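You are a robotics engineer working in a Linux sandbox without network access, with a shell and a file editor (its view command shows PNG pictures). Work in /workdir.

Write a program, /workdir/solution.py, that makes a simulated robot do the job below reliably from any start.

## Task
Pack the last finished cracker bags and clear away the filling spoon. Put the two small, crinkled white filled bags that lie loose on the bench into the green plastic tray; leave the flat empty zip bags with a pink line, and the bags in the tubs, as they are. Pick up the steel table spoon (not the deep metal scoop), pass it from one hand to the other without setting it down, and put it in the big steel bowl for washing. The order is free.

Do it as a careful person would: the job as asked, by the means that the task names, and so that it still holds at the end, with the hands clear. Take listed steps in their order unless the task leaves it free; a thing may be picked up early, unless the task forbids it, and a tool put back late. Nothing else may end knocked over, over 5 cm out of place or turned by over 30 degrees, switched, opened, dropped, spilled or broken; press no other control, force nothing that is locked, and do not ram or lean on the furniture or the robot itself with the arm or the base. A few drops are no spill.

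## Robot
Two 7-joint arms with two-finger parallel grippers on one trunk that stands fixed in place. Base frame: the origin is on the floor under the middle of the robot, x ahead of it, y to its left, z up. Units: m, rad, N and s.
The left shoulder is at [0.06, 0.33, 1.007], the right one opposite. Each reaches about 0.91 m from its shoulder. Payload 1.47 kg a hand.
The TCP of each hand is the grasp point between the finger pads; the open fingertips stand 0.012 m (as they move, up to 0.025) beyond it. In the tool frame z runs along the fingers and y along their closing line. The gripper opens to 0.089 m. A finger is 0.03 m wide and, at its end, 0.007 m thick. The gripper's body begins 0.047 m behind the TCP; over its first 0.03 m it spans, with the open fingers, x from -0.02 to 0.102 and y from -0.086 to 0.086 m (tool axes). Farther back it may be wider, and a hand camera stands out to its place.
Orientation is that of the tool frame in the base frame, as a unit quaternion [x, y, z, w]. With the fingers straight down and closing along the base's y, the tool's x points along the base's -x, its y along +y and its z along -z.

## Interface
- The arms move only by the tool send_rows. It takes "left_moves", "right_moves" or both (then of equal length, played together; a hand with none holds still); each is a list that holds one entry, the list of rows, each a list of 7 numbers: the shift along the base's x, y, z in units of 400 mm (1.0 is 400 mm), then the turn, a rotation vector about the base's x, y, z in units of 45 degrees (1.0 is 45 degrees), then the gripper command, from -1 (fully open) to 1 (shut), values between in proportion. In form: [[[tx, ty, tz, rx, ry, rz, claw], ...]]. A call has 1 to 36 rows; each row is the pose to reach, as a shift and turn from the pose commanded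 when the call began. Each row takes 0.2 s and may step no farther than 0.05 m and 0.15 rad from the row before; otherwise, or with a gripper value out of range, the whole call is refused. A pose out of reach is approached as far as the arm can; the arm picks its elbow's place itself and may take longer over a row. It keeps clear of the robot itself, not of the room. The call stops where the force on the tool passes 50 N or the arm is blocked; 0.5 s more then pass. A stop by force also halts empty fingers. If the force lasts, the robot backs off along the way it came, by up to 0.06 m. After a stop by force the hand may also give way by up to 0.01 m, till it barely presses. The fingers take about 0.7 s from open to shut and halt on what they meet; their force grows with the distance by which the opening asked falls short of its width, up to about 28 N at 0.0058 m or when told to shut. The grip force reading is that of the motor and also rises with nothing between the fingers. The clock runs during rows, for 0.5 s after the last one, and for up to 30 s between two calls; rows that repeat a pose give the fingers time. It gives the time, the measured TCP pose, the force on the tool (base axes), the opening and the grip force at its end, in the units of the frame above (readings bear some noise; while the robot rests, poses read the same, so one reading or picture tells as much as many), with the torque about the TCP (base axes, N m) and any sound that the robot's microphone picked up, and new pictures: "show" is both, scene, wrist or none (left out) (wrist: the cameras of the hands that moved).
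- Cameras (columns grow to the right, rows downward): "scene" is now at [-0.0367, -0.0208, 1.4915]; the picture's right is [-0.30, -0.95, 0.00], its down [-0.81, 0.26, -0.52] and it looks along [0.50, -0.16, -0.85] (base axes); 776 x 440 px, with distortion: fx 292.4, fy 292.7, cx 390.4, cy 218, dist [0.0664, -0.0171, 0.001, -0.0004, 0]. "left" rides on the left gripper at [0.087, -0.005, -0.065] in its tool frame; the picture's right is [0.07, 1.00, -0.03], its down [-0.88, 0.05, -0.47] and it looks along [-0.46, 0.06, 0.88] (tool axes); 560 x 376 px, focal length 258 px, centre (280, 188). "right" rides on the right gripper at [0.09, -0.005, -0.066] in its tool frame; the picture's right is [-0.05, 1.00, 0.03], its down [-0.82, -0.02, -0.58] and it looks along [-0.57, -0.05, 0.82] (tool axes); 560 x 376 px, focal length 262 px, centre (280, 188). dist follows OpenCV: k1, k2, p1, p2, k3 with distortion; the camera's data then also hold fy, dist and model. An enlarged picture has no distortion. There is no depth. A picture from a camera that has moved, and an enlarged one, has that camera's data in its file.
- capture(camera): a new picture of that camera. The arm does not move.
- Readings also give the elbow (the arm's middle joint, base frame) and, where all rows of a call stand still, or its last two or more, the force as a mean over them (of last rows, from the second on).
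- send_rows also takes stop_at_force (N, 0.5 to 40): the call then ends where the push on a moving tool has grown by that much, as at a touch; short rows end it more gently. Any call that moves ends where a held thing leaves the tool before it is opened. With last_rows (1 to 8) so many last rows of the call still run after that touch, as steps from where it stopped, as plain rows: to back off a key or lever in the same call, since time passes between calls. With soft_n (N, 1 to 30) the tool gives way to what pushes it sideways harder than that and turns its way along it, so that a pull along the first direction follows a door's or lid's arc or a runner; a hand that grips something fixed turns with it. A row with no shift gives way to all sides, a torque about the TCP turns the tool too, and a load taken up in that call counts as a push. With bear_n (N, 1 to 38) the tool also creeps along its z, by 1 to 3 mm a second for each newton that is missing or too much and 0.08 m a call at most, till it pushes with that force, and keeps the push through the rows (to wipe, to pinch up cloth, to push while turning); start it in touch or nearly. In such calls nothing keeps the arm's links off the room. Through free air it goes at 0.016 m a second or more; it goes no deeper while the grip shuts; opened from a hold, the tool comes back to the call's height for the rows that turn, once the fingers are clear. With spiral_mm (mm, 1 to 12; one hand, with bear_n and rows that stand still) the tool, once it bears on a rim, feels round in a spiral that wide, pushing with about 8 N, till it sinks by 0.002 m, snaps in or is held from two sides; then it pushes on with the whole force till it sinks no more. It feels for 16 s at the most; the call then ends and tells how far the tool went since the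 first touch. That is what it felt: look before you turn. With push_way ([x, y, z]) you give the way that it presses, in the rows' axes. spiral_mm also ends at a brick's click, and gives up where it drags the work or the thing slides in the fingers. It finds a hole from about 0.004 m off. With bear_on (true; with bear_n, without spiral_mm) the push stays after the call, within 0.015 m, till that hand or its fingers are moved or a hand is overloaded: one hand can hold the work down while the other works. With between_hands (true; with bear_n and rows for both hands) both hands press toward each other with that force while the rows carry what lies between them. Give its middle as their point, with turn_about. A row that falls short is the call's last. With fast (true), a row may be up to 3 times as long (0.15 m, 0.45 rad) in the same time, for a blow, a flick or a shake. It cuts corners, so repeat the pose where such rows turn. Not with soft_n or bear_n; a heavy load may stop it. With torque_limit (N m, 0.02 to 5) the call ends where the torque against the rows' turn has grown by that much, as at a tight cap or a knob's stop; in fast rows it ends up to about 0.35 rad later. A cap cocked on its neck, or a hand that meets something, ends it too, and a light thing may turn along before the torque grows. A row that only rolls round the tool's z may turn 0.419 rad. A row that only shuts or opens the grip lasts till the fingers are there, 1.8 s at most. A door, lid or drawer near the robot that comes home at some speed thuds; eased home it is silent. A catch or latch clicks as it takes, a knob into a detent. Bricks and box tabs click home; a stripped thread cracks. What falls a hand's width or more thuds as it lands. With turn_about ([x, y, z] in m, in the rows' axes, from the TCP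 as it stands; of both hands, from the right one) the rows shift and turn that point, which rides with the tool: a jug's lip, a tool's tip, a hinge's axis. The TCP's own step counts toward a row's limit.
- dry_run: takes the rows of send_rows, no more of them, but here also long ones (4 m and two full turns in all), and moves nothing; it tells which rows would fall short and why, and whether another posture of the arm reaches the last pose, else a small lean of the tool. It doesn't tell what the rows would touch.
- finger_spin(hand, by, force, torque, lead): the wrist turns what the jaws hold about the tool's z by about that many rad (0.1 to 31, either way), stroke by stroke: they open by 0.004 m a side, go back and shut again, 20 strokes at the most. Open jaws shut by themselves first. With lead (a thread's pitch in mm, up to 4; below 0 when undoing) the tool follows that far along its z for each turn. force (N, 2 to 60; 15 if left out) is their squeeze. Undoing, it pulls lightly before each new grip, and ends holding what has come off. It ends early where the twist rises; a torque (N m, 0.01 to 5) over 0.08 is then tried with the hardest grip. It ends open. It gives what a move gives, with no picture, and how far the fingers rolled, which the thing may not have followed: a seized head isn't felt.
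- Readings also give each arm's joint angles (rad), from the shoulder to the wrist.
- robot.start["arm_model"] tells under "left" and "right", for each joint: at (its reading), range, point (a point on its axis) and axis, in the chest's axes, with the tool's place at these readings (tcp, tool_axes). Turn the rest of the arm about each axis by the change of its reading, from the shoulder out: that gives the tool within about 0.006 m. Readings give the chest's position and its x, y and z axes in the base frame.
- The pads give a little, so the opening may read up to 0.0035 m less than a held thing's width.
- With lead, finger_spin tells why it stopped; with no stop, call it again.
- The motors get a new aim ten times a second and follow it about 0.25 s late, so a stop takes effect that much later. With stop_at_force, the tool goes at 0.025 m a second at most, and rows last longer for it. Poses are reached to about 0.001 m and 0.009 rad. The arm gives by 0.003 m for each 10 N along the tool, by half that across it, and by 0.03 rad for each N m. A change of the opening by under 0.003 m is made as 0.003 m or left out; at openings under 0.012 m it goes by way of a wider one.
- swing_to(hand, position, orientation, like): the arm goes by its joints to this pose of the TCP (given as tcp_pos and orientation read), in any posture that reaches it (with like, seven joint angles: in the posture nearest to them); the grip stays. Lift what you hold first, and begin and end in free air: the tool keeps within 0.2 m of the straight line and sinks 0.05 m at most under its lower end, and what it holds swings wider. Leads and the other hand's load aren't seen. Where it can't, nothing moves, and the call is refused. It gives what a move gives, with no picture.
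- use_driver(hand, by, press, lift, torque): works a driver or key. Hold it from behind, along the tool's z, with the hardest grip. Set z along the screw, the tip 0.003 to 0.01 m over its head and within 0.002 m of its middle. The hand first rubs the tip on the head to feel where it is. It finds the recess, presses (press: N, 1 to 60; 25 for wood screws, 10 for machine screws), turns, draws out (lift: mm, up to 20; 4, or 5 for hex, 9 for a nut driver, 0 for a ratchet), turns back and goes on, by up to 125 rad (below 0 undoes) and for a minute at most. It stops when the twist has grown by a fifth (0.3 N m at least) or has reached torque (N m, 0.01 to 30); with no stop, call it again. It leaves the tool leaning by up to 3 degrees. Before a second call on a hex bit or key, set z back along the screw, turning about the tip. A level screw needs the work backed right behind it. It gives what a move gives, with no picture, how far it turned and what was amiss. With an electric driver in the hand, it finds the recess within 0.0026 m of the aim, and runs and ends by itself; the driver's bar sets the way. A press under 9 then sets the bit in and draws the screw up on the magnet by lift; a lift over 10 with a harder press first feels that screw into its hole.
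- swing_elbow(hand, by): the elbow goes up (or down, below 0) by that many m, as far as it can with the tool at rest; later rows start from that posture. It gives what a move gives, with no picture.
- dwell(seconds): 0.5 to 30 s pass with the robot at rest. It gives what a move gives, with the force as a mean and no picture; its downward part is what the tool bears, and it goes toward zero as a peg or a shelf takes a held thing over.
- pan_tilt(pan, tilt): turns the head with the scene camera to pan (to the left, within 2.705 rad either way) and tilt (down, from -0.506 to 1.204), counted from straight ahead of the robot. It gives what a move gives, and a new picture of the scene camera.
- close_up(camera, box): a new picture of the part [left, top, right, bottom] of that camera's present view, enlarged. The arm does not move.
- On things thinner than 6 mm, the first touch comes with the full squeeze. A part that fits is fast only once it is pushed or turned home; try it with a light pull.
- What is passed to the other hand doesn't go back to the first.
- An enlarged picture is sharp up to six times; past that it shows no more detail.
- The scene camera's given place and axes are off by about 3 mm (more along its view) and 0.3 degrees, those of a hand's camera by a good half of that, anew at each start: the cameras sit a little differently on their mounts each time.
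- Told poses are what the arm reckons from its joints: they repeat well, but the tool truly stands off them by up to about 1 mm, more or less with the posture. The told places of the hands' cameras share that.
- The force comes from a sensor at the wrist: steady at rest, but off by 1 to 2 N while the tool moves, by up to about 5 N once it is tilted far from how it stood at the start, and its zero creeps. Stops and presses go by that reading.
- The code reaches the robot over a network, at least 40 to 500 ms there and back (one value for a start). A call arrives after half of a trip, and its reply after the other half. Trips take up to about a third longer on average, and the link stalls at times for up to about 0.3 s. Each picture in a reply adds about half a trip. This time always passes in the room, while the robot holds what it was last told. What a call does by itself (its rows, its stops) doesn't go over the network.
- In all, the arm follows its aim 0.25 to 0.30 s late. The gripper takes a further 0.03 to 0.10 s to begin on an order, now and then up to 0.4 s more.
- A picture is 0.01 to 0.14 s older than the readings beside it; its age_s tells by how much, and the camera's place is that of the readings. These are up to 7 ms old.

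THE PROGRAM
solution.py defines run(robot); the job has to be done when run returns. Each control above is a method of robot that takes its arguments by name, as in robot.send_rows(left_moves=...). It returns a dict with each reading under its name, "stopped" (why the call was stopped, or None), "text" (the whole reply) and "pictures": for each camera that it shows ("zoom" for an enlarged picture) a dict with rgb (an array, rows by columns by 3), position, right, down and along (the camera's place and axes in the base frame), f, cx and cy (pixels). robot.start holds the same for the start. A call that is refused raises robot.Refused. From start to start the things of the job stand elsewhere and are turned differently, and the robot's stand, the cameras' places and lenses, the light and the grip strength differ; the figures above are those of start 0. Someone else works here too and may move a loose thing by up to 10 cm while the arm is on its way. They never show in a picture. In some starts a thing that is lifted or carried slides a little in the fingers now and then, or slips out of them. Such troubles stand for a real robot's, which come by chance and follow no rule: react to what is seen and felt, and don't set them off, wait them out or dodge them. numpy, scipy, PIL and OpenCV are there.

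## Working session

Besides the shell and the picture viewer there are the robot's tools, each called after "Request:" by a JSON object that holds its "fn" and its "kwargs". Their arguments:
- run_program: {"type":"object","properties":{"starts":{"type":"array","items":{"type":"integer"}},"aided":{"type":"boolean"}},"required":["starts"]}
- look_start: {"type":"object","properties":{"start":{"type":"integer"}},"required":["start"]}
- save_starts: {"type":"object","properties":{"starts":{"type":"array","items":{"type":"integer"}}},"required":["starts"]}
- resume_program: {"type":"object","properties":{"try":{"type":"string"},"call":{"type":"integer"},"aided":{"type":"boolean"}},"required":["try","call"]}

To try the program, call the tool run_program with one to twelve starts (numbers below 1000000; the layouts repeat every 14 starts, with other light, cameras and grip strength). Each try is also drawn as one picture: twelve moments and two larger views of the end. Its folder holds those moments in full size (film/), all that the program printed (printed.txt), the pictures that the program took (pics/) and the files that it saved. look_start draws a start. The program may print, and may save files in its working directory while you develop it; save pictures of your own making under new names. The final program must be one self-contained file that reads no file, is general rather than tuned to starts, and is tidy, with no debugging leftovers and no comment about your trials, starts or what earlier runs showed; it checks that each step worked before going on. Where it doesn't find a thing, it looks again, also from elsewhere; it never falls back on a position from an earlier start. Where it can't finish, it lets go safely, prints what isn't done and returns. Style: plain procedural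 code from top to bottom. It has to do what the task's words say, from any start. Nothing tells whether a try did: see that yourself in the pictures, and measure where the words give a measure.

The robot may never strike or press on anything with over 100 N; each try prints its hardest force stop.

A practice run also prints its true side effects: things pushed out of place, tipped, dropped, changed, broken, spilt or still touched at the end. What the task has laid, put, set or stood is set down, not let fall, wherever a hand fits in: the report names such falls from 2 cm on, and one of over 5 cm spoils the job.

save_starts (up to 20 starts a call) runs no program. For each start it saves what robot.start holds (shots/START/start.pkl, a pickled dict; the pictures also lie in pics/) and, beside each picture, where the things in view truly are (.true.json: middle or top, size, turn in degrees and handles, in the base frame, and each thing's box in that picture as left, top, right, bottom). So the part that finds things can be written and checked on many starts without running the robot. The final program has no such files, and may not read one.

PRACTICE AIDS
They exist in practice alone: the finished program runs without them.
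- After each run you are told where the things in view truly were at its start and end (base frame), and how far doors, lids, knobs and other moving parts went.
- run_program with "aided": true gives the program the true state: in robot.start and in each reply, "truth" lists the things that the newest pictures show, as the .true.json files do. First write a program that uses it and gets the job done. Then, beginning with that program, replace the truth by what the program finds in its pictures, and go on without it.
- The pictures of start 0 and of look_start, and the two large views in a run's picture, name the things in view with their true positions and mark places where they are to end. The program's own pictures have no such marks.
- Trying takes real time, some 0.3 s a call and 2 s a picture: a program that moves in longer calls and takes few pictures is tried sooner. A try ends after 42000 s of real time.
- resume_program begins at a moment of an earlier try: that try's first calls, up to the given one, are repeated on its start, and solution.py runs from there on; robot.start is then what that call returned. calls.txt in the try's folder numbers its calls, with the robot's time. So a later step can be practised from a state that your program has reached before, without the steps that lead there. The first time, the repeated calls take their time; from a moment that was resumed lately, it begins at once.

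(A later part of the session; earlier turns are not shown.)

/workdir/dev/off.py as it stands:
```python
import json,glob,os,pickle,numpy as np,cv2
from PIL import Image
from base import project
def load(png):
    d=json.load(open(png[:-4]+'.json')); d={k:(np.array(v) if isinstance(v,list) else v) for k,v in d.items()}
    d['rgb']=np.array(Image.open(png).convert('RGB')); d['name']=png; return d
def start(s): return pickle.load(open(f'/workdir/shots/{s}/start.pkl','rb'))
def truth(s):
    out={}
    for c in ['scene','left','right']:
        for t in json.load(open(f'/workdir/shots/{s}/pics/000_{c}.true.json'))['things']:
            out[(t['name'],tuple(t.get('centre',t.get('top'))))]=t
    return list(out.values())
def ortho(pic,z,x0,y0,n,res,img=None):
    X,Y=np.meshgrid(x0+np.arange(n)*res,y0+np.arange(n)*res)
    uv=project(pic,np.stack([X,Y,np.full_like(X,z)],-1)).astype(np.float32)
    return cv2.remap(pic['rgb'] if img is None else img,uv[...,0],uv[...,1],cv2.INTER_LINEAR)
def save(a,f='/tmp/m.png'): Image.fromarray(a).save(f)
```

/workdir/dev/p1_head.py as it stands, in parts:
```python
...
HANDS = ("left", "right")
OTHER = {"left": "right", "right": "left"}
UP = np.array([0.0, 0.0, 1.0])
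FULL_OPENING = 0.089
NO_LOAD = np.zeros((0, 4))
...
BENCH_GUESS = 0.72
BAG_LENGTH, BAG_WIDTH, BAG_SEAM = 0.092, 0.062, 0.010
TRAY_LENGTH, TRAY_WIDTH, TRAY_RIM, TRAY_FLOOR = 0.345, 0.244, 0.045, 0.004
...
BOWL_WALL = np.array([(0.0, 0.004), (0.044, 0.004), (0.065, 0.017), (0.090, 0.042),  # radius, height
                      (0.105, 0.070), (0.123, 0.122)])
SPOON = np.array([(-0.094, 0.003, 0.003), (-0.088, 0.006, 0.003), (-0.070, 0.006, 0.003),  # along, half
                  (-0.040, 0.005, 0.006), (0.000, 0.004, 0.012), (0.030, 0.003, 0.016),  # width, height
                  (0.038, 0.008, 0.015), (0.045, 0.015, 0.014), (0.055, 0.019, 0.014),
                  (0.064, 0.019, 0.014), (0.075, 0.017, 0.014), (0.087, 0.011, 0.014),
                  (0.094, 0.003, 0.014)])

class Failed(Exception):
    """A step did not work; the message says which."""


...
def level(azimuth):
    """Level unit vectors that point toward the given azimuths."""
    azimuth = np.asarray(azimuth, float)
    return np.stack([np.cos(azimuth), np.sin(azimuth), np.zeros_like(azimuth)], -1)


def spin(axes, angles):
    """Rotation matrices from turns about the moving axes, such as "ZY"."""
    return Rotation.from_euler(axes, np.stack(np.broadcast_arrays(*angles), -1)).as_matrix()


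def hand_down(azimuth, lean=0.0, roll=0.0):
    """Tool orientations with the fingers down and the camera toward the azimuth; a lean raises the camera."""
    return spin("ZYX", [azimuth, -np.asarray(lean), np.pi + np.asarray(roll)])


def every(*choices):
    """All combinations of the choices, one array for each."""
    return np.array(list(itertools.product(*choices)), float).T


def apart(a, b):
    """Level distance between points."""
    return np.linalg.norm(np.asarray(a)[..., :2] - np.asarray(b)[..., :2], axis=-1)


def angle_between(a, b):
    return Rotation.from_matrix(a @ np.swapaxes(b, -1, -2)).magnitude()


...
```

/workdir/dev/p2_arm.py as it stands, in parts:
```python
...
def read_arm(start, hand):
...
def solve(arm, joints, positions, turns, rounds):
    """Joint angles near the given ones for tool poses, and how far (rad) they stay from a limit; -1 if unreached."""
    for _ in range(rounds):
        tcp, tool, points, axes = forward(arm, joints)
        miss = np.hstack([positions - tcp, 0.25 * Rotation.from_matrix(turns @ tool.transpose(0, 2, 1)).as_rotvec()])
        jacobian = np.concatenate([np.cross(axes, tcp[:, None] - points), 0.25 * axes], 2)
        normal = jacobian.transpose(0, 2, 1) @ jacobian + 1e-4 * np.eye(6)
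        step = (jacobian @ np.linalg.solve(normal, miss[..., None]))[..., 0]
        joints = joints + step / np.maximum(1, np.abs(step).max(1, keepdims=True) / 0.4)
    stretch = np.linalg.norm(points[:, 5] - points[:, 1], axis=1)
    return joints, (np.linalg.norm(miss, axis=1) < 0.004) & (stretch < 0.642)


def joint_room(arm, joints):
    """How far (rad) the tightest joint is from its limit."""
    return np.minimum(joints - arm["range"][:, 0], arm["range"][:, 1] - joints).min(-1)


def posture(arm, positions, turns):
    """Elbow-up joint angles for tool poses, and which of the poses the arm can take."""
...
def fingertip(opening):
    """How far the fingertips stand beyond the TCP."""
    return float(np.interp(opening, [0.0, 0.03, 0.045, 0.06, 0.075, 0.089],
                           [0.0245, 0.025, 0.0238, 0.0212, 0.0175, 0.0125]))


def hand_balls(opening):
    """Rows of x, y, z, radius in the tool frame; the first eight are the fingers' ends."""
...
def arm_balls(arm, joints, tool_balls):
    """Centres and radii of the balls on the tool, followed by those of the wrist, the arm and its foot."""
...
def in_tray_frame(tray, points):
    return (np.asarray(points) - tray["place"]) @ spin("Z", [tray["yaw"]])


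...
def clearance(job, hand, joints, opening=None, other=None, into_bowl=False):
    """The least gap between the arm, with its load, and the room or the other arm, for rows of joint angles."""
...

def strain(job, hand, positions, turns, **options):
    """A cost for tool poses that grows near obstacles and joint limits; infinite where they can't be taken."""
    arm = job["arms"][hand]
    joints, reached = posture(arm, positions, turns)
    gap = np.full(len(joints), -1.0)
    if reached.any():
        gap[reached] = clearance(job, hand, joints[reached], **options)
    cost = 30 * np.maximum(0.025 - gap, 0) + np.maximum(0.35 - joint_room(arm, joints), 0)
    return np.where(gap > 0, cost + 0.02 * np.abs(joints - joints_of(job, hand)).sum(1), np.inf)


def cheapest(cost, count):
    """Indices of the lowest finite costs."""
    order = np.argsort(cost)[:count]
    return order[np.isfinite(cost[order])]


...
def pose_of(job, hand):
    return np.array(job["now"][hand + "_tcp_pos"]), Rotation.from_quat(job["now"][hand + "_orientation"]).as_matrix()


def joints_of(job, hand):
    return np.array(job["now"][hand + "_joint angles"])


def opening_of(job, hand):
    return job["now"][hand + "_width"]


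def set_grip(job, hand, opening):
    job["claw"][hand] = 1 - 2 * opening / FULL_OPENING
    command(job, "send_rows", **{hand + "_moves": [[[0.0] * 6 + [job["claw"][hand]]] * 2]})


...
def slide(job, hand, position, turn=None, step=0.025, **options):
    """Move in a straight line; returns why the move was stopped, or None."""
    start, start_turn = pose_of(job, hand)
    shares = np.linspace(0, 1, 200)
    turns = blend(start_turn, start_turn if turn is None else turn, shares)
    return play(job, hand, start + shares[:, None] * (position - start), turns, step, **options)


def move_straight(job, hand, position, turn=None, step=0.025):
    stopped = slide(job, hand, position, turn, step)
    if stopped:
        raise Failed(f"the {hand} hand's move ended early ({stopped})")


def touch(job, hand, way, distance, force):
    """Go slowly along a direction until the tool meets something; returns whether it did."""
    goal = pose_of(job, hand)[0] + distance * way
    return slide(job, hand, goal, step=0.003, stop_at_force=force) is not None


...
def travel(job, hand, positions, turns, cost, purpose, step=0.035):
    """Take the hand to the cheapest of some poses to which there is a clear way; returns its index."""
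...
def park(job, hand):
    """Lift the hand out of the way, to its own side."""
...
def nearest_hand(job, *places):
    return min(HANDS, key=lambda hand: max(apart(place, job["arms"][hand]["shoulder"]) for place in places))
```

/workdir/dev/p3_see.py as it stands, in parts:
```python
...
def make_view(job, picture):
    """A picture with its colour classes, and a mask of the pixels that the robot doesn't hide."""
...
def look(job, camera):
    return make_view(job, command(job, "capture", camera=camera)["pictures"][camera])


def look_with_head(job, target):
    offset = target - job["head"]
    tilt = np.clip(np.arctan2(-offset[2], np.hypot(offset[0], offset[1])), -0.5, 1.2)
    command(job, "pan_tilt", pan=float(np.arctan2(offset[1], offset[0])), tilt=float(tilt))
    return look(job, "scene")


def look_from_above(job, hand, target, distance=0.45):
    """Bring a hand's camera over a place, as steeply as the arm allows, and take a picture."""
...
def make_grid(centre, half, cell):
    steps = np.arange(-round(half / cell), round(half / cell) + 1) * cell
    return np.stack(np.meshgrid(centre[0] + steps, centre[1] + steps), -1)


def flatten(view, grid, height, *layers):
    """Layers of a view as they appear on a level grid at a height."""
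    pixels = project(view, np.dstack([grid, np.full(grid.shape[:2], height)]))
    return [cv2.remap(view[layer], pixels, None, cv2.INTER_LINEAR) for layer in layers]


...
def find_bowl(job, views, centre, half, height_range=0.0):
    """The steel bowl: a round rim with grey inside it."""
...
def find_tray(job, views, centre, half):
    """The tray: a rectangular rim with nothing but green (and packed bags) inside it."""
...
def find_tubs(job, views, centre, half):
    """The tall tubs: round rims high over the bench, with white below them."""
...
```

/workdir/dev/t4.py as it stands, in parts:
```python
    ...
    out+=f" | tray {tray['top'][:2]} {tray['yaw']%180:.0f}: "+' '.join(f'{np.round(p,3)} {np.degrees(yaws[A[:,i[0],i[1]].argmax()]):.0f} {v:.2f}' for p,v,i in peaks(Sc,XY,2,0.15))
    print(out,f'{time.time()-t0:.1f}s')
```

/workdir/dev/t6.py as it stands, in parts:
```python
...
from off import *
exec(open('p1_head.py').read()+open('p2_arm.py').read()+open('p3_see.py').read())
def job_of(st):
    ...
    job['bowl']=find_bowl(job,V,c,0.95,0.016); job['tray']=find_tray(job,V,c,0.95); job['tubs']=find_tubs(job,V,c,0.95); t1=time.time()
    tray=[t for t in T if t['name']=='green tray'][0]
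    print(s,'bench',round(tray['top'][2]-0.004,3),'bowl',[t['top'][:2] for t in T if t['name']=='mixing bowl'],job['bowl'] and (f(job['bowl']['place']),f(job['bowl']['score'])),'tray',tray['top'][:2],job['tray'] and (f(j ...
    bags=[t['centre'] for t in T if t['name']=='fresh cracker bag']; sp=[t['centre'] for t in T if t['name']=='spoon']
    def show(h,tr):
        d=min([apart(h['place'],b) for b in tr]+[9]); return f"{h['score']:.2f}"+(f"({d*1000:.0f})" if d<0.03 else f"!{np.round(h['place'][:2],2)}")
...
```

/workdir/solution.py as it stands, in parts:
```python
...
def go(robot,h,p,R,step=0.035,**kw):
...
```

View /workdir/runs/004_start0/film.png

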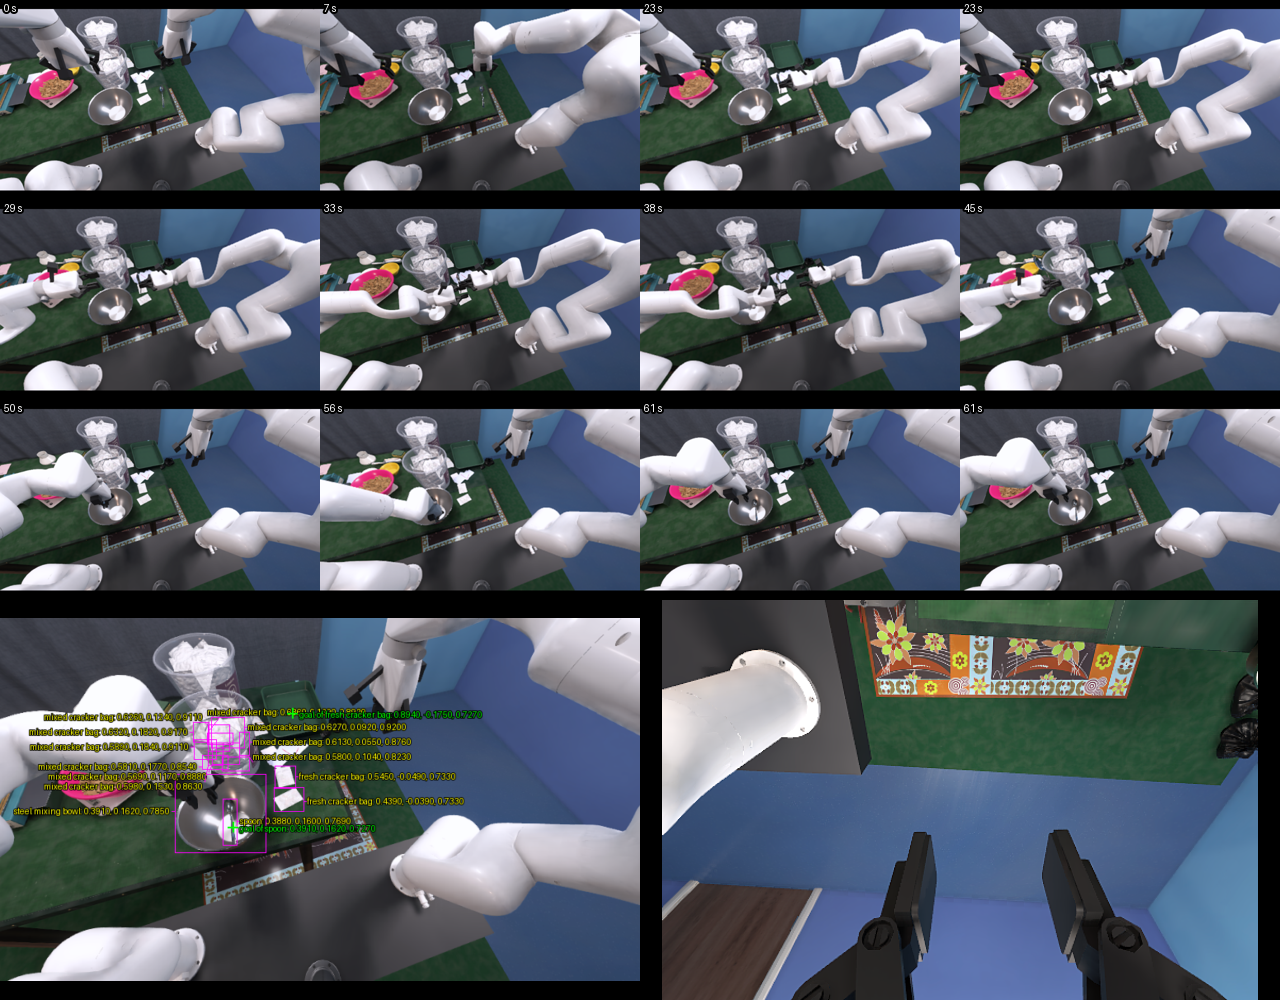

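View /workdir/runs/005_start10/film.png

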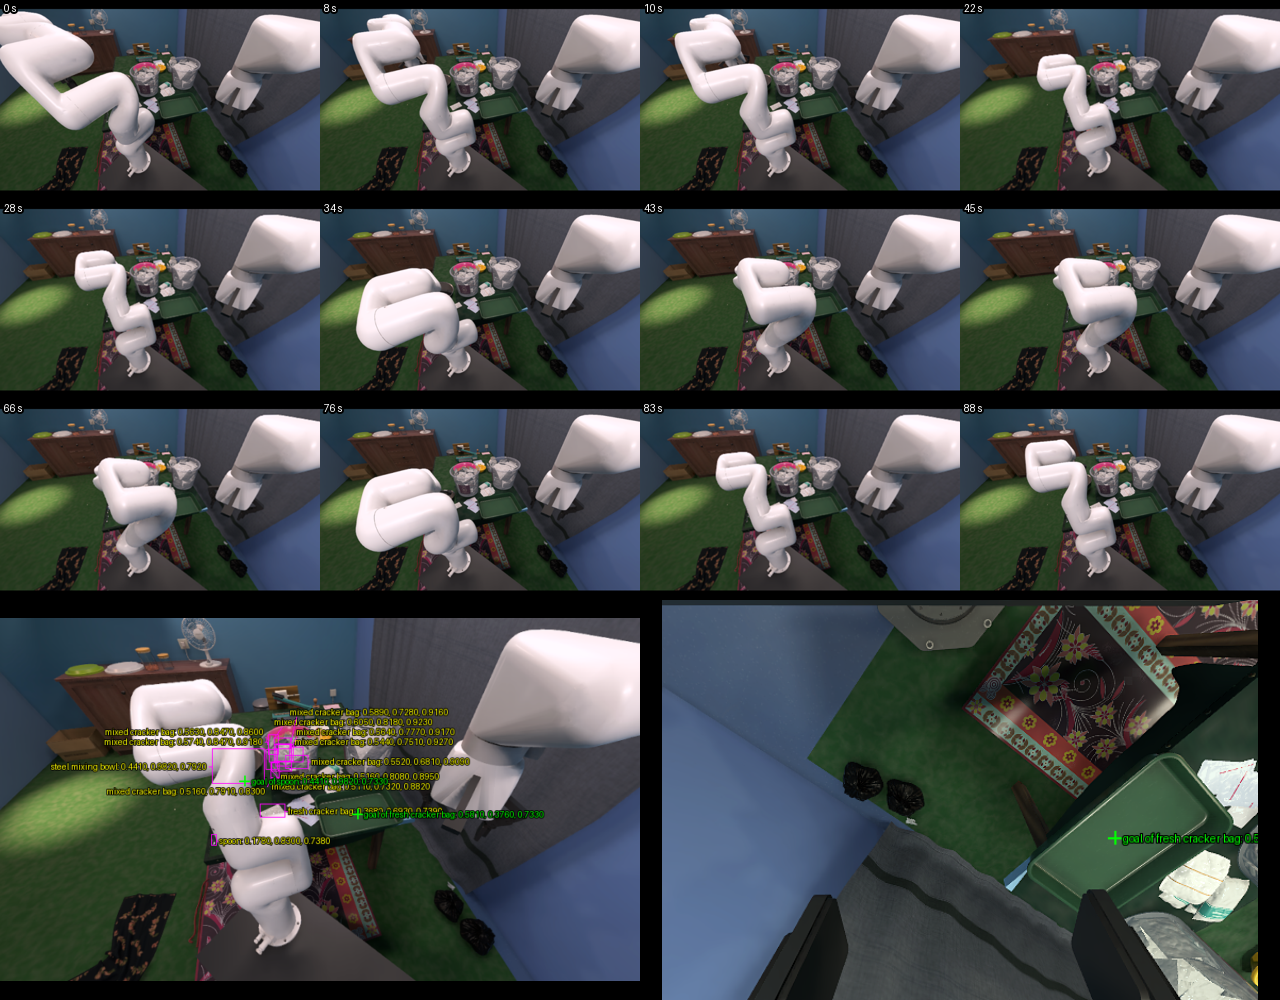

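```bash
cd /workdir/dev; cat > p4_job.py <<'EOF'
# ---------------------------------------------------------------- finding things

def map_room(job, views, centre, half):
    """Fill in the bowl, the tray and the tubs from some views, as far as they show them."""
    job["bowl"] = find_bowl(job, views, centre, half, 0.016) or job["bowl"]
    if job["bowl"]:
        job["bench"] = job["bowl"]["place"][2]
    job["tray"] = find_tray(job, views, centre, half) or job["tray"]
    job["tubs"] = find_tubs(job, views, centre, half) or job["tubs"]


def overview(job, target, distance=0.45):
    """A picture from above by whichever hand gets there, or else by the head."""
    first = nearest_hand(job, target)
    for hand in (first, OTHER[first]):
        try:
            park(job, OTHER[hand])
            return look_from_above(job, hand, target, distance)
        except Failed:
            continue
    return look_with_head(job, target)


def survey(job):
    """Find the bowl, the tray and the tubs, and first leads to the loose things."""
    views = [make_view(job, picture) for picture in job["now"]["pictures"].values()]
    pan = job["now"]["head pan, tilt"][0]
    for turn in (None, 0.0, 0.7, -0.7, 1.4, -1.4):
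        if turn is not None:
            target = 0.65 * level(pan + turn) + job["bench"] * UP
            views += [look_with_head(job, target), overview(job, target, 0.5)]
        map_room(job, views, 0.45 * level(pan), 1.0)
        if job["bowl"] and job["tray"]:
            break
    else:
        raise Failed("the bowl or the tray is nowhere to be seen")
    close = [overview(job, job[name]["place"]) for name in ("tray", "bowl")]
    middle = (job["bowl"]["place"] + job["tray"]["place"]) / 2
    map_room(job, views + close, middle, 0.65)
    for name, finder in (("bag", find_bags), ("spoon", find_spoons)):
        hits = [hit for view in (views[0], close[1]) for hit in loose(job, finder(job, view, middle, 0.55))]
        job["last seen"][name] = max(hits, key=lambda hit: hit["score"])["place"] if hits else job["bowl"]["place"]


def over_tray(job, places, margin=0.0):
    return (np.abs(in_tray_frame(job["tray"], places)[..., :2]) < job["tray"]["size"] / 2 - margin).all(-1)


def loose(job, hits):
    """The hits that lie outside the tray and within an arm's reach."""
    return [hit for hit in hits if not over_tray(job, hit["place"])
            and min(apart(hit["place"], arm["shoulder"]) for arm in job["arms"].values()) < 0.86]


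def search(job, name, finder):
    """A loose thing, looked for where it was last seen and then from places all round."""
    last = np.append(job["last seen"][name][:2], job["bench"])
    around = sorted(last + 0.28 * level(np.arange(6) * np.pi / 3), key=np.linalg.norm)
    for target in [last] + around:
        hits = loose(job, finder(job, overview(job, target, 0.42), target, 0.33))
        if hits:
            job["last seen"][name] = hits[0]["place"]
            return hits[0]
    raise Failed(f"no loose {name} is to be seen")


def relocate(job, hand, name, finder, distance):
    """Look at the bowl or the tray anew, from farther off if need be; returns the view."""
    for extra in (0.0, 0.12, 0.24):
        view = look_from_above(job, hand, job[name]["place"], distance + extra)
        found = finder(job, [view], job[name]["place"], 0.36)
        if found:
            job[name] = found
            return view
    raise Failed(f"the {name} is no longer to be seen")


# ---------------------------------------------------------------- picking up

def grasp_poses(job, hand, place, yaws, opening):
    """Tool poses that put the shut fingertips just over the bench at a place, with their costs."""
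    yaw, twist, lean = every(yaws, np.radians([0, -7, 7, -14, 14]), np.radians([0, 15, 30, 40, -15]))
    turns = hand_down(yaw + twist, lean)
    heights = job["bench"] + 0.002 + 0.015 * np.abs(np.sin(lean))
    positions = np.append(place[:2], 0) + heights[:, None] * UP - fingertip(0.03) * turns[:, :, 2]
    cost = strain(job, hand, positions, turns, opening=opening) + 3 * np.abs(twist) + np.abs(lean)
    return positions, turns, cost


def aim(job, hand, name, finder, thing, grasps):
    """Hover over a thing, looking and correcting until it lies under the fingers; returns it and the grasp."""
    height = 0.14
    for _ in range(7):
        positions, turns, cost = grasps(job, hand, thing)
        index = travel(job, hand, positions + height * UP, turns, cost, f"to the {name}")
        hits = loose(job, finder(job, look(job, hand), thing["place"], 0.19))
        if not hits:
            raise Failed(f"the {name} is not where it seemed to be")
        found = min(hits, key=lambda hit: apart(hit["place"], thing["place"]))
        shift, turned = apart(found["place"], thing["place"]), abs(np.sin(found["yaw"] - thing["yaw"]))
        thing, job["last seen"][name] = found, found["place"]
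        if height < 0.1 and shift < 0.006 and turned < 0.1:
            positions, turns, _ = grasps(job, hand, thing)
            return thing, index, positions, turns
        height = 0.06 if shift < 0.02 else 0.14
    raise Failed(f"the {name} does not keep still")


def lowest_fingertip(job, hand):
    position, turn = pose_of(job, hand)
    return position[2] + fingertip(opening_of(job, hand)) * turn[2, 2] - 0.013 * abs(turn[2, 0])


def set_bench(job, height):
    job["bench"], job["bench felt"] = height, True
    for thing in [job["bowl"], job["tray"]] + job["tubs"]:
        thing["place"][2] = height


def descend_and_grip(job, hand, position, turn, opening):
    """Feel for the bench with the open fingers astride a thing, then close them at the grasp's height."""
    above_bench = position[2] - job["bench"]
    move_straight(job, hand, position + (0.025 if job["bench felt"] else 0.04) * UP, turn, step=0.012)
    if not touch(job, hand, -UP, 0.075, 3.0):
        raise Failed("the fingers found no bench under them")
    felt = lowest_fingertip(job, hand)
    if job["bench felt"] and felt > job["bench"] + 0.006:
        raise Failed("a finger came down on something")
    if not job["bench felt"] or felt < job["bench"]:
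        set_bench(job, felt)
    move_straight(job, hand, np.append(position[:2], felt + above_bench), turn, step=0.005)
    set_grip(job, hand, opening)
    job["clear spots"].append(np.append(position[:2], felt))


def lift(job, hand, height):
    move_straight(job, hand, pose_of(job, hand)[0] + height * UP, step=0.012)


def release(job, hand, opening, height=0.1):
    set_grip(job, hand, opening)
    job["load"][hand] = NO_LOAD
    lift(job, hand, height)


# ---------------------------------------------------------------- the bags

def bag_grasps(job, hand, bag):
    return grasp_poses(job, hand, bag["place"], [bag["yaw"], bag["yaw"] + np.pi], BAG_OPENING)


def pick_bag(job, hand, bag):
    set_grip(job, hand, BAG_OPENING)
    bag, index, positions, turns = aim(job, hand, "bag", find_bags, bag, bag_grasps)
    descend_and_grip(job, hand, positions[index], turns[index], BAG_GRIP)
    along, across = every([-0.032, 0, 0.032], [-0.014, 0.014])
    job["load"][hand] = np.column_stack([along, across, np.full((6, 2), [0.014, 0.016])])
    lift(job, hand, 0.08)
    look(job, hand)
    if job["now"][hand + "_grasp_force"] < 0.25:
        job["load"][hand] = NO_LOAD
        raise Failed("the bag did not come up with the fingers")


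def white_in_tray(job, view):
    """The places on the tray's floor that something white covers, one for each 4 mm square."""
    grid = make_grid(job["tray"]["place"], 0.22, 0.004)
    white, seen = flatten(view, grid, job["bench"] + TRAY_FLOOR + BAG_SEAM, "white", "seen")
    covered = cv2.morphologyEx((white * seen > 0.5).astype(np.uint8), cv2.MORPH_OPEN, np.ones((5, 5)))
    places = np.dstack([grid, np.full(grid.shape[:2], job["bench"])])
    return places[(covered > 0) & over_tray(job, places, 0.01)]


def count_packed(job, hand):
    set_grip(job, hand, FULL_OPENING)
    job["packed"] = white_in_tray(job, relocate(job, hand, "tray", find_tray, 0.42))
    return round(len(job["packed"]) * 0.004 ** 2 / (0.9 * BAG_LENGTH * BAG_WIDTH))


def place_bag(job, hand):
    """Set the held bag down on a free part of the tray's floor."""
    packed = in_tray_frame(job["tray"], job["packed"])
    relocate(job, hand, "tray", find_tray, 0.3)
    tray = job["tray"]
    along, across, yaw, lean = every(np.linspace(-0.09, 0.09, 7), [-0.048, 0.048],
                                     np.radians(np.arange(0, 360, 15)), np.radians([0, 12, 24, 36, 48]))
    turns = hand_down(tray["yaw"] + yaw, lean)
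    local = np.column_stack([along, across, TRAY_FLOOR + 0.015 * np.sin(lean)])
    positions = tray["place"] + local @ spin("Z", [tray["yaw"]]).T - fingertip(BAG_GRIP) * turns[:, :, 2]
    cost = strain(job, hand, positions, turns, opening=BAG_RELEASE) + 2 * lean + 3 * np.abs(along) + np.abs(np.sin(yaw))
    if len(packed):
        cost += 60 * np.maximum(0.06 - apart(local[:, None], packed).min(1), 0)
    index = travel(job, hand, positions + 0.09 * UP, turns, cost, "to the tray", step=0.025)
    move_straight(job, hand, positions[index] + 0.025 * UP, step=0.012)
    touch(job, hand, -UP, 0.025, 3.0)
    release(job, hand, BAG_RELEASE)


def pack_bag(job):
    """Move one loose bag into the tray; returns whether both now lie in it."""
    bag = search(job, "bag", find_bags)
    hand = nearest_hand(job, bag["place"], job["tray"]["place"])
    park(job, OTHER[hand])
    pick_bag(job, hand, bag)
    place_bag(job, hand)
    return count_packed(job, hand) >= 2


# ---------------------------------------------------------------- the spoon

def spoon_grasps(job, hand, spoon):
    return grasp_poses(job, hand, spoon["place"] + NECK * level(spoon["yaw"]), [spoon["yaw"]], SPOON_OPENING)


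def spoon_balls():
    """Rows of x, y, z, radius in the spoon's own frame: x toward its head, z up from where it lay."""
    along = np.linspace(-0.089, 0.083, 12)
    radius = np.clip(np.interp(along, SPOON[:, 0], SPOON[:, 1]), 0.005, 0.011)
    return np.column_stack([along, 0 * along, np.interp(along, SPOON[:, 0], SPOON[:, 2]) - radius / 3, radius])


def hold_spoon(job, hand, grip):
    """Note the spoon as a hand's load; grip is the tool's pose in the spoon's frame."""
    balls = spoon_balls()
    job["load"][hand] = np.column_stack([(balls[:, :3] - grip[0]) @ grip[1], balls[:, 3]])


def check_spoon(job, hand, moment):
    if not 0.003 < opening_of(job, hand) < 0.025:
        job["load"][hand] = NO_LOAD
        raise Failed(f"the spoon is not in the {hand} hand {moment}")


def pick_spoon(job, hand, spoon):
    """Take the spoon by its neck; returns the tool's pose in the spoon's frame."""
    set_grip(job, hand, SPOON_OPENING)
    spoon, index, positions, turns = aim(job, hand, "spoon", find_spoons, spoon, spoon_grasps)
    descend_and_grip(job, hand, positions[index], turns[index], 0.0)
    position, turn = pose_of(job, hand)
    frame = spin("Z", [np.arctan2(turn[1, 0], turn[0, 0])])
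    grip = (position - np.append(spoon["place"][:2], job["bench"])) @ frame * [1, 0, 1], frame.T @ turn
    hold_spoon(job, hand, grip)
    lift(job, hand, 0.06)
    check_spoon(job, hand, "after lifting")
    return grip


def handle_grips(leans, depth):
    """Tool poses on the spoon's handle, in the spoon's frame; they lean away from the head."""
    turns = hand_down(np.pi, -np.asarray(leans))
    point = np.array([HANDLE, 0, np.interp(HANDLE, SPOON[:, 0], SPOON[:, 2])])
    return point - depth * turns[..., 2], turns


def plan_handover(job, giver, grip):
    """Poses for passing the spoon, low over the cleared bench: both hands' poses, the taker's lean and costs."""
    taker = OTHER[giver]
    shoulders = np.array([job["arms"][hand]["shoulder"] for hand in (giver, taker)])
    places = make_grid(pose_of(job, giver)[0], 0.6, 0.04).reshape(-1, 2)
    reach = apart(places[:, None], shoulders)
    places = places[(reach.min(1) > 0.3) & (reach.max(1) < 0.8) & (places[:, 0] > 0.25)]
    detour = apart(places[:, None], np.array(job["clear spots"])).min(1)
    spot, height, yaw, pitch, lean = every(np.argsort(detour)[:40:2], [0.07, 0.13, 0.2],
                                           np.radians(np.arange(-60, 61, 20)), np.radians([-15, 0, 15]),
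                                           np.radians([32, 45]))
    spot = spot.astype(int)
    origins = np.column_stack([places[spot], job["bench"] + height])
    ways = shoulders[0] - shoulders[1]
    frames = spin("ZY", [np.arctan2(ways[1], ways[0]) + yaw, pitch])
    offsets, turns = handle_grips(lean, HANDLE_DEPTH)
    giving = origins + frames @ grip[0], frames @ grip[1]
    taking = origins + (frames @ offsets[..., None])[..., 0], frames @ turns
    cost = 5 * detour[spot] + 4 * height + 0.5 * np.abs(pitch) + 1.5 * lean
    cost += strain(job, giver, *giving)
    fit = np.flatnonzero(np.isfinite(cost))
    joints, _ = posture(job["arms"][giver], giving[0][fit], giving[1][fit])
    other = arm_balls(job["arms"][giver], joints, hand_balls(0.008))
    cost[fit] += strain(job, taker, taking[0][fit], taking[1][fit], opening=HANDLE_OPENING, other=other)
    return giving, taking, lean, cost


def hand_over(job, giver, grip):
    """Pass the spoon to the other hand; returns that tool's pose in the spoon's frame."""
    taker = OTHER[giver]
    set_grip(job, taker, HANDLE_OPENING)
    giving, taking, leans, cost = plan_handover(job, giver, grip)
    index = travel(job, giver, *giving, cost, "to the meeting place", step=0.02)
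    check_spoon(job, giver, "at the meeting place")
    position, turn = taking[0][index], taking[1][index]
    travel(job, taker, (position - 0.07 * turn[:, 2])[None], turn[None], [0.0], "to the spoon")
    look(job, giver), look(job, taker)
    check_spoon(job, giver, "at the meeting place")
    move_straight(job, taker, position, step=0.008)
    set_grip(job, taker, 0.0)
    look(job, giver), look(job, taker), look(job, "scene")
    check_spoon(job, taker, "after closing on its handle")
    grip = handle_grips(leans[index], HANDLE_DEPTH)
    hold_spoon(job, taker, grip)
    set_grip(job, giver, SPOON_OPENING)
    job["load"][giver] = NO_LOAD
    position, turn = pose_of(job, giver)
    move_straight(job, giver, position - 0.07 * turn[:, 2], step=0.012)
    check_spoon(job, taker, "after the other hand let go")
    return grip


def bowl_poses(grip):
    """Tool poses that rest the spoon's head in a bowl at the origin, with the costs of their tilt and height."""
    balls = spoon_balls()
    yaw, pitch, roll, shift = every(np.radians(np.arange(0, 360, 20)), np.radians([15, 22, 29, 36, 43]),
                                    np.radians([0, -20, 20]), [-0.025, -0.015, -0.005, 0.005])
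    frames = spin("ZYX", [yaw, pitch, roll])
    origins = shift[:, None] * level(yaw)
    centres = origins[:, None] + balls[:, :3] @ frames.transpose(0, 2, 1)
    floor = np.interp(np.linalg.norm(centres[..., :2], axis=2) + 0.7 * balls[:, 3], *BOWL_WALL.T)
    origins[:, 2] = (floor + 0.7 * balls[:, 3] - centres[..., 2]).max(1)
    return origins + frames @ grip[0], frames @ grip[1], 30 * origins[:, 2] + np.abs(roll)


def lay_in_bowl(job, hand, grip):
    """Lower the spoon into the bowl until it rests there, and let go."""
    offsets, turns, cost = bowl_poses(grip)
    positions = job["bowl"]["place"] + offsets
    cost = cost + strain(job, hand, positions, turns, opening=SPOON_RELEASE, into_bowl=True)
    index = travel(job, hand, positions + 0.135 * UP, turns, cost, "to the bowl", step=0.025)
    look(job, hand)
    move_straight(job, hand, positions[index] + 0.03 * UP, step=0.012)
    touch(job, hand, -UP, 0.033, 2.5)
    check_spoon(job, hand, "in the bowl")
    look(job, hand)
    release(job, hand, SPOON_RELEASE, 0.14)
    look(job, hand)


def clear_spoon(job):
    """Pick the spoon up, pass it to the hand nearer the bowl and lay it in."""
    spoon = search(job, "spoon", find_spoons)
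    giver = OTHER[nearest_hand(job, job["bowl"]["place"])]
    if apart(spoon["place"], job["arms"][giver]["shoulder"]) > 0.75:
        giver = OTHER[giver]
    taker = OTHER[giver]
    park(job, taker)
    grip = hand_over(job, giver, pick_spoon(job, giver, spoon))
    park(job, giver)
    relocate(job, taker, "bowl", find_bowl, 0.38)
    lay_in_bowl(job, taker, grip)
    return True


# ---------------------------------------------------------------- the whole job

def recover(job):
    for hand in HANDS:
        if not len(job["load"][hand]):
            set_grip(job, hand, max(opening_of(job, hand), 0.04))
        slide(job, hand, pose_of(job, hand)[0] + 0.05 * UP, step=0.012)


def keep_trying(job, step, attempts):
    for _ in range(attempts):
        try:
            if step(job):
                return True
        except Failed as trouble:
            print(f"Trying again: {trouble}.")
            recover(job)
    return False


def new_job(robot):
    start = robot.start
    job = {"robot": robot, "now": dict(start), "arms": {hand: read_arm(start, hand) for hand in HANDS},
           "claw": dict.fromkeys(HANDS, -1.0), "load": dict.fromkeys(HANDS, NO_LOAD), "cameras": {},
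           "head": start["pictures"]["scene"]["position"], "bench": BENCH_GUESS, "bench felt": False,
           "bowl": None, "tray": None, "tubs": [], "last seen": {}, "clear spots": [], "packed": np.zeros((0, 3))}
    for hand in HANDS:
        (position, turn), picture = pose_of(job, hand), start["pictures"][hand]
        job["cameras"][hand] = (picture["position"] - position) @ turn, picture["along"] @ turn
    return job


def run(robot):
    job = new_job(robot)
    survey(job)
    if not keep_trying(job, pack_bag, 3):
        print("Not done: the two bags are not both in the tray.")
    if not keep_trying(job, clear_spoon, 1):
        print("Not done: the spoon is not in the bowl.")
    for hand in HANDS:
        park(job, hand)
EOF
python - <<'EOF'
import re
s=open('p1_head.py').read()
s=s.replace('''

class Failed''','''
# Finger openings and grip places (m); the places count along the spoon, from its middle toward its head.
BAG_OPENING, BAG_GRIP, BAG_RELEASE = 0.084, 0.040, 0.070
SPOON_OPENING, HANDLE_OPENING, SPOON_RELEASE = 0.040, 0.045, 0.030
NECK, HANDLE, HANDLE_DEPTH = 0.008, -0.052, 0.006


class Failed''')
open('p1_head.py','w').write(s)
s=open('p2_arm.py').read()
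s=s.replace('''"""Joint angles near the given ones for tool poses, and how far (rad) they stay from a limit; -1 if unreached."""''','''"""Joint angles near the given ones for tool poses, and which of the poses they reach."""''')
s=s.replace('''    if reached.any():
        gap[reached] = clearance(job, hand, joints[reached], **options)
''','''    if other and other[0].ndim == 3:
        other = other[0][reached], other[1]
    if reached.any():
        gap[reached] = clearance(job, hand, joints[reached], other=other, **options)
''').replace("def strain(job, hand, positions, turns, **options):","def strain(job, hand, positions, turns, other=None, **options):")
s=s.replace("    order = np.argsort(cost)[:count]\n    return order[np.isfinite(cost[order])]","    return [index for index in np.argsort(cost)[:count] if np.isfinite(cost[index])]")
open('p2_arm.py','w').write(s)
EOF
cat > p9_log.py <<'EOF'


# ======== development logging (not part of the final program)
import time as _time, traceback as _tb, sys as _sys
_N = [0]
def _f(x, n=3): return np.round(np.asarray(x, float), n).tolist()
_TRUTH = {}
def _truth(reply):
    for t in reply.get("truth") or []:
        if 'mixed' in t['name'] or t['name'] == 'steel mixing bowl' and not t.get('tilt'): continue
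        s = f"{t['name']} {t.get('centre', t.get('top'))} yaw {t.get('yaw')} tilt {t.get('tilt')}"
        if s not in _TRUTH:
            _TRUTH[s] = 1; print("        TRUTH", s)
_command = command
def command(job, name, **arguments):
    reply = _command(job, name, **arguments); _N[0] += 1
    who = "<".join(fr.name for fr in _tb.extract_stack()[-2:-9:-1] if fr.name not in ('wrapped', 'play', 'slide', 'follow', 'run', '<module>', '<listcomp>', 'keep_trying'))[:60]
    hands = [h for h in HANDS if h + "_moves" in arguments]
    s = f"  #{_N[0]} t={job['now']['time']:.1f} {name} {arguments.get('camera', '')} [{who}]"
    for h in hands:
        n = job['now']; s += f" {h[0].upper()} rows {len(arguments[h + '_moves'][0])} p{_f(n[h + '_tcp_pos'], 4)} w{n[h + '_width']} g{n[h + '_grasp_force']} F{n[h + '_contact_force']} q7 {n[h + '_joint angles'][6]} room {joint_room(job['arms'][h], joints_of(job, h)):.2f} gap {clearance(job, h, joints_of(job, h)[None], into_bowl=True)[0]:.3f}"
    if reply.get("stopped"): s += " STOP " + reply["stopped"][:160]
    for k in reply:
        if 'sound' in k or 'heard' in k: s += f" {k}={reply[k]}"
    print(s); _truth(reply)
    return reply
def _wrap(name, show):
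    fn = globals()[name]
    def wrapped(*a, **k):
        t0 = _time.process_time(); r = fn(*a, **k)
        print(f"      {name} ({_time.process_time() - t0:.1f}s):", show(r, a)); return r
    globals()[name] = wrapped
_hits = lambda r, a: [(_f(h['place'][:2]), round(float(np.degrees(h['yaw']))), round(h['score'], 2)) for h in r]
_thing = lambda r, a: r and {k: (_f(v) if v is not None and not isinstance(v, str) else v) for k, v in r.items()}
_wrap('find_bags', _hits); _wrap('find_spoons', _hits); _wrap('find_bowl', _thing); _wrap('find_tray', _thing)
_wrap('find_tubs', lambda r, a: [_thing(t, a) for t in r]); _wrap('set_bench', lambda r, a: round(a[1], 4))
_wrap('lowest_fingertip', lambda r, a: round(r, 4)); _wrap('count_packed', lambda r, a: (r, len(a[0]['packed'])))
_wrap('plan_handover', lambda r, a: (int(np.isfinite(r[-1]).sum()), round(r[-1].min(), 2)))
_run = run
def run(robot):
    _truth(robot.start); t0 = _time.process_time()
    _run(robot)
    print("cpu", round(_time.process_time() - t0, 1))
EOF
cat > build.sh <<'EOF'
#!/bin/bash
cd /workdir/dev
python - "$@" <<'PY'
import sys
parts=[open(f).read().strip('\n') for f in ('p1_head.py','p2_arm.py','p3_see.py','p4_job.py')]
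s='\n\n\n'.join(parts)+'\n'
open('clean.py','w').write(s)
if 'final' not in sys.argv: s+=open('p9_log.py').read()
for a in sys.argv[1:]:
    if a.endswith('.py'): s+=open(a).read()
open('../solution.py','w').write(s); compile(s,'solution.py','exec'); print(len(s.splitlines()),'lines')
PY
EOF
chmod +x build.sh; ./build.sh
```

```text
1087 lines
```

```bash
cd /workdir/dev; cat > mock.py <<'EOF'
import sys,time,traceback
from off import start,truth
exec(open('clean.py').read())
def f(x,n=3): return np.round(np.asarray(x,float),n).tolist()
class Mock:
    def __init__(s,st):
        s.start=st; s.now={k:v for k,v in st.items() if k!='pictures'}; s.arms={h:read_arm(st,h) for h in HANDS}; s.rows=0; s.mingap=9; s.job=None
    def reply(s,**k): return {**s.now,'stopped':None,'pictures':{c:{} for c in ('left','right','scene')},**k}
    def capture(s,camera): return s.reply()
    def pan_tilt(s,pan,tilt): return s.reply()
    def dwell(s,seconds): return s.reply()
    def send_rows(s,stop_at_force=None,**k):
        stopped=None
        for h in HANDS:
            if h+'_moves' not in k: continue
            rows=np.array(k[h+'_moves'][0]); assert 1<=len(rows)<=36; s.rows+=len(rows)
            p0=np.array(s.now[h+'_tcp_pos']); R0=Rotation.from_quat(s.now[h+'_orientation']).as_matrix(); q=np.array([s.now[h+'_joint angles']])
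            pp,RR=p0,R0; w=(1-rows[-1,6])/2*0.089
            for r in rows:
                p=p0+0.4*r[:3]; R=Rotation.from_rotvec(r[3:6]*np.pi/4).as_matrix()@R0
                assert np.linalg.norm(p-pp)<=0.05 and angle_between(R,RR)<=0.15,(np.linalg.norm(p-pp),angle_between(R,RR))
                if stop_at_force and p[2]+fingertip(w)*R[2,2]-0.013*abs(R[2,0])<W['bench']: stopped='force'; break
                q,ok=solve(s.arms[h],q,p[None],R[None],6)
                if (not ok[0] and s.rows>40) or joint_room(s.arms[h],q)[0]<0: print('   !! unreachable',h,f(p),f(q[0],2))
                pp,RR=p,R
                g=clearance(s.job,h,q,into_bowl=True)[0]
                if g<s.mingap: s.mingap=g; s.where=[fr.name for fr in traceback.extract_stack()[-8:-2]]
            s.now[h+'_tcp_pos']=pp; s.now[h+'_orientation']=Rotation.from_matrix(RR).as_quat(); s.now[h+'_joint angles']=q[0]
            s.now[h+'_width']=max(w,0.01); s.now[h+'_grasp_force']=1.0
        return s.reply(stopped=stopped)
W={}
def make_view(job,p): return {}
def find_bowl(job,*a): return {'place':W['bowl'].copy(),'held by':None}
def find_tray(job,*a): return {'place':W['tray'].copy(),'size':np.array([0.345,0.244]),'yaw':W['trayyaw']}
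def find_tubs(job,*a): return [dict(t,place=t['place'].copy()) for t in W['tubs']]
def find_bags(job,*a,**k): return W['bags'][:1]
def find_spoons(job,*a,**k): return [W['spoon']]
def white_in_tray(job,view): return W['white']
_place_bag=place_bag
def place_bag(job,hand):
    _place_bag(job,hand); W['bags'].pop(0); p,R=pose_of(job,hand); c=p+0.02*R[:,2]; c[2]=W['bench']
    a,b=every(np.arange(-0.044,0.045,0.004),np.arange(-0.028,0.029,0.004)); yaw=np.arctan2(R[1,0],R[0,0])
    W['white']=np.vstack([W['white'],c+a[:,None]*level(yaw)+b[:,None]*level(yaw+np.pi/2)])
    print('  bag',hand,'tray local',f(in_tray_frame(job['tray'],c)[:2]),'yaw',round(np.degrees(yaw-job['tray']['yaw'])),'lean',round(np.degrees(np.arccos(-R[2,2]))))
_hand_over=hand_over
_ph=plan_handover
def plan_handover(job,giver,grip):
    t=time.time(); r=_ph(job,giver,grip); i=r[-1].argmin(); print('  handover',giver,'n',np.isfinite(r[-1]).sum(),'cost',round(r[-1][i],2),'at',f(r[0][0][i]),'h',round(r[0][0][i][2]-job['bench'],3),'lean',round(np.degrees(r[2][i])),'giver z',f(r[0][1][i][:,2],2),'taker z',f(r[1][1][i][:,2],2),f'{time.time()-t:.1f}s'); return r
_release=release
def release(job,hand,opening,*a):
    if opening==SPOON_RELEASE:
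        p,R=pose_of(job,hand); B=p+job['load'][hand][:,:3]@R.T-job['bowl']['place']
        print('  bowl',hand,'tool z',f(R[:,2],2),'spoon centre h',f(B[:,2].mean()),'ends',f(B[0]),f(B[-1]),'gap',f(clearance(job,hand,joints_of(job,hand)[None],opening=opening,into_bowl=True)))
    _release(job,hand,opening,*a)
_nj=new_job
def new_job(robot): robot.job=_nj(robot); return robot.job
for s in map(int,sys.argv[1:]):
    st=start(s); T=truth(s)
    tray=[t for t in T if t['name']=='green tray'][0]; b=tray['top'][2]-0.004
    bowl=([t['top'] for t in T if t['name']=='mixing bowl']+[{10:[0.441,0.982,0],13:[0.795,0.297,0]}.get(s%14)])[0]
    yaw=np.radians((tray['yaw']+90)%180-90); tr=np.array(tray['top'][:2]+[b]); F=spin('Z',[yaw])
    W.update(bench=b,bowl=np.array(bowl[:2]+[b]),tray=tr,trayyaw=yaw,white=np.zeros((0,3)),
      tubs=[{'place':tr+F@[-0.235,0.305,0],'radius':0.135,'rim':0.245},{'place':tr+F@[0.11,0.315,0],'radius':0.147,'rim':0.265}],
      bags=[{'place':np.array(t['centre'][:2]+[b]),'yaw':np.radians(t['yaw']+90),'score':1} for t in T if t['name']=='fresh cracker bag'],
      spoon=[{'place':np.array(t['centre'][:2]+[b]),'yaw':np.radians(t['yaw']),'score':1} for t in T if t['name']=='spoon'][0])
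    m=Mock(st); t0=time.time(); print('start',s)
    try: run(m)
    except Exception: traceback.print_exc()
    print('  rows',m.rows,'min gap',round(m.mingap,3),m.where,f'{time.time()-t0:.1f}s')
EOF
python mock.py 0 1 2 3 2>&1 | cut -c1-260
```

```text
Traceback (most recent call last):
  File "/workdir/dev/mock.py", line 67, in <module>
    try: run(m)
         ~~~^^^
  File "<string>", line 1038, in run
  File "<string>", line 691, in survey
  File "<string>", line 671, in overview
  File "<string>", line 383, in park
  File "<string>", line 238, in strain
  File "<string>", line 216, in clearance
  File "<string>", line 180, in gap_to_vessel
IndexError: index 2 is out of bounds for axis 0 with size 1
start 0
Traceback (most recent call last):
  File "/workdir/dev/mock.py", line 69, in <module>
    print('  rows',m.rows,'min gap',round(m.mingap,3),m.where,f'{time.time()-t0:.1f}s')
                                                      ^^^^^^^
AttributeError: 'Mock' object has no attribute 'where'
```

```bash
cd /workdir/dev; python - <<'EOF'
import re
s=open('p1_head.py').read()
s=s.replace('''def spin(axes, angles):
    """Rotation matrices from turns about the moving axes, such as "ZY"."""
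    return Rotation.from_euler(axes, np.stack(np.broadcast_arrays(*angles), -1)).as_matrix()
''','''def spin(yaw, pitch=0.0, roll=0.0):
    """Rotation matrices from turns about z, then the new y, then the new x."""
    return Rotation.from_euler("ZYX", np.stack(np.broadcast_arrays(yaw, pitch, roll), -1)).as_matrix()
''').replace('''def hand_down(azimuth, lean=0.0, roll=0.0):''','def hand_down(azimuth, lean=0.0):').replace('''spin("ZYX", [azimuth, -np.asarray(lean), np.pi + np.asarray(roll)])''','spin(azimuth, -np.asarray(lean), np.pi)')
open('p1_head.py','w').write(s)
for fn in ('p2_arm.py','p4_job.py','mock.py'):
    s=open(fn).read()
    s=s.replace('spin("Z", [tray["yaw"]])','spin(tray["yaw"])').replace('spin("Z", [np.arctan2(turn[1, 0], turn[0, 0])])','spin(np.arctan2(turn[1, 0], turn[0, 0]))').replace('spin("ZY", [np.arctan2(ways[1], ways[0]) + yaw, pitch])','spin(np.arctan2(ways[1], ways[0]) + yaw, pitch)').replace('spin("ZYX", [yaw, pitch, roll])','spin(yaw, pitch, roll)').replace("spin('Z',[yaw])","spin(yaw)")
    open(fn,'w').write(s)
EOF
./build.sh; python mock.py 0 1 2 3 2>&1 | cut -c1-260
```

```text
1087 lines
start 0
  bag right tray local [-0.091, -0.048] yaw 0 lean 12
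  bag right tray local [-0.062, 0.048] yaw 0 lean 24
  handover right n 838 cost 1.26 at [0.443, -0.183, 0.822] h 0.099 lean 32 giver z [-0.0, -0.0, -1.0] taker z [0.46, -0.26, -0.85] 0.5s
  bowl left tool z [0.13, 0.11, -0.98] spoon centre h 0.06 ends [-0.074, -0.062, 0.086] [0.05, 0.042, 0.03] gap [0.02]
  rows 556 min gap -0.022 ['<module>', 'run', 'keep_trying', 'clear_spoon', 'hand_over', 'set_grip'] 4.6s
start 1
  bag right tray local [-0.091, -0.048] yaw 0 lean 12
  bag right tray local [-0.061, 0.047] yaw 30 lean 24
   !! unreachable right [0.841, -0.465, 1.035] [0.23, 1.13, -1.27, 0.68, 1.11, 1.21, -0.08]
  handover right n 1504 cost 1.37 at [0.421, -0.026, 0.815] h 0.099 lean 32 giver z [-0.0, 0.0, -1.0] taker z [-0.18, -0.5, -0.85] 0.4s
  bowl left tool z [0.03, -0.17, -0.98] spoon centre h 0.06 ends [-0.017, 0.096, 0.086] [0.011, -0.065, 0.03] gap [0.02]
  rows 679 min gap -0.022 ['<module>', 'run', 'keep_trying', 'clear_spoon', 'hand_over', 'set_grip'] 5.0s
start 2
  bag right tray local [-0.092, -0.048] yaw 0 lean 24
  bag right tray local [-0.092, 0.048] yaw 0 lean 24
  handover right n 1043 cost 1.29 at [0.361, -0.075, 0.813] h 0.099 lean 32 giver z [-0.0, -0.0, -1.0] taker z [0.18, -0.5, -0.85] 0.4s
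  bowl left tool z [-0.13, -0.11, -0.98] spoon centre h 0.06 ends [0.074, 0.062, 0.086] [-0.05, -0.042, 0.03] gap [0.02]
  rows 596 min gap -0.022 ['<module>', 'run', 'keep_trying', 'clear_spoon', 'hand_over', 'set_grip'] 4.7s
start 3
  bag right tray local [-0.062, 0.048] yaw 0 lean 24
  bag right tray local [-0.062, -0.048] yaw 0 lean 24
  handover right n 1058 cost 1.27 at [0.367, -0.276, 0.826] h 0.099 lean 32 giver z [-0.0, -0.0, -1.0] taker z [0.46, -0.26, -0.85] 0.5s
  bowl left tool z [0.16, 0.06, -0.98] spoon centre h 0.06 ends [-0.091, -0.033, 0.086] [0.062, 0.023, 0.03] gap [0.02]
  rows 626 min gap -0.022 ['<module>', 'run', 'keep_trying', 'clear_spoon', 'hand_over', 'set_grip'] 4.6s
```

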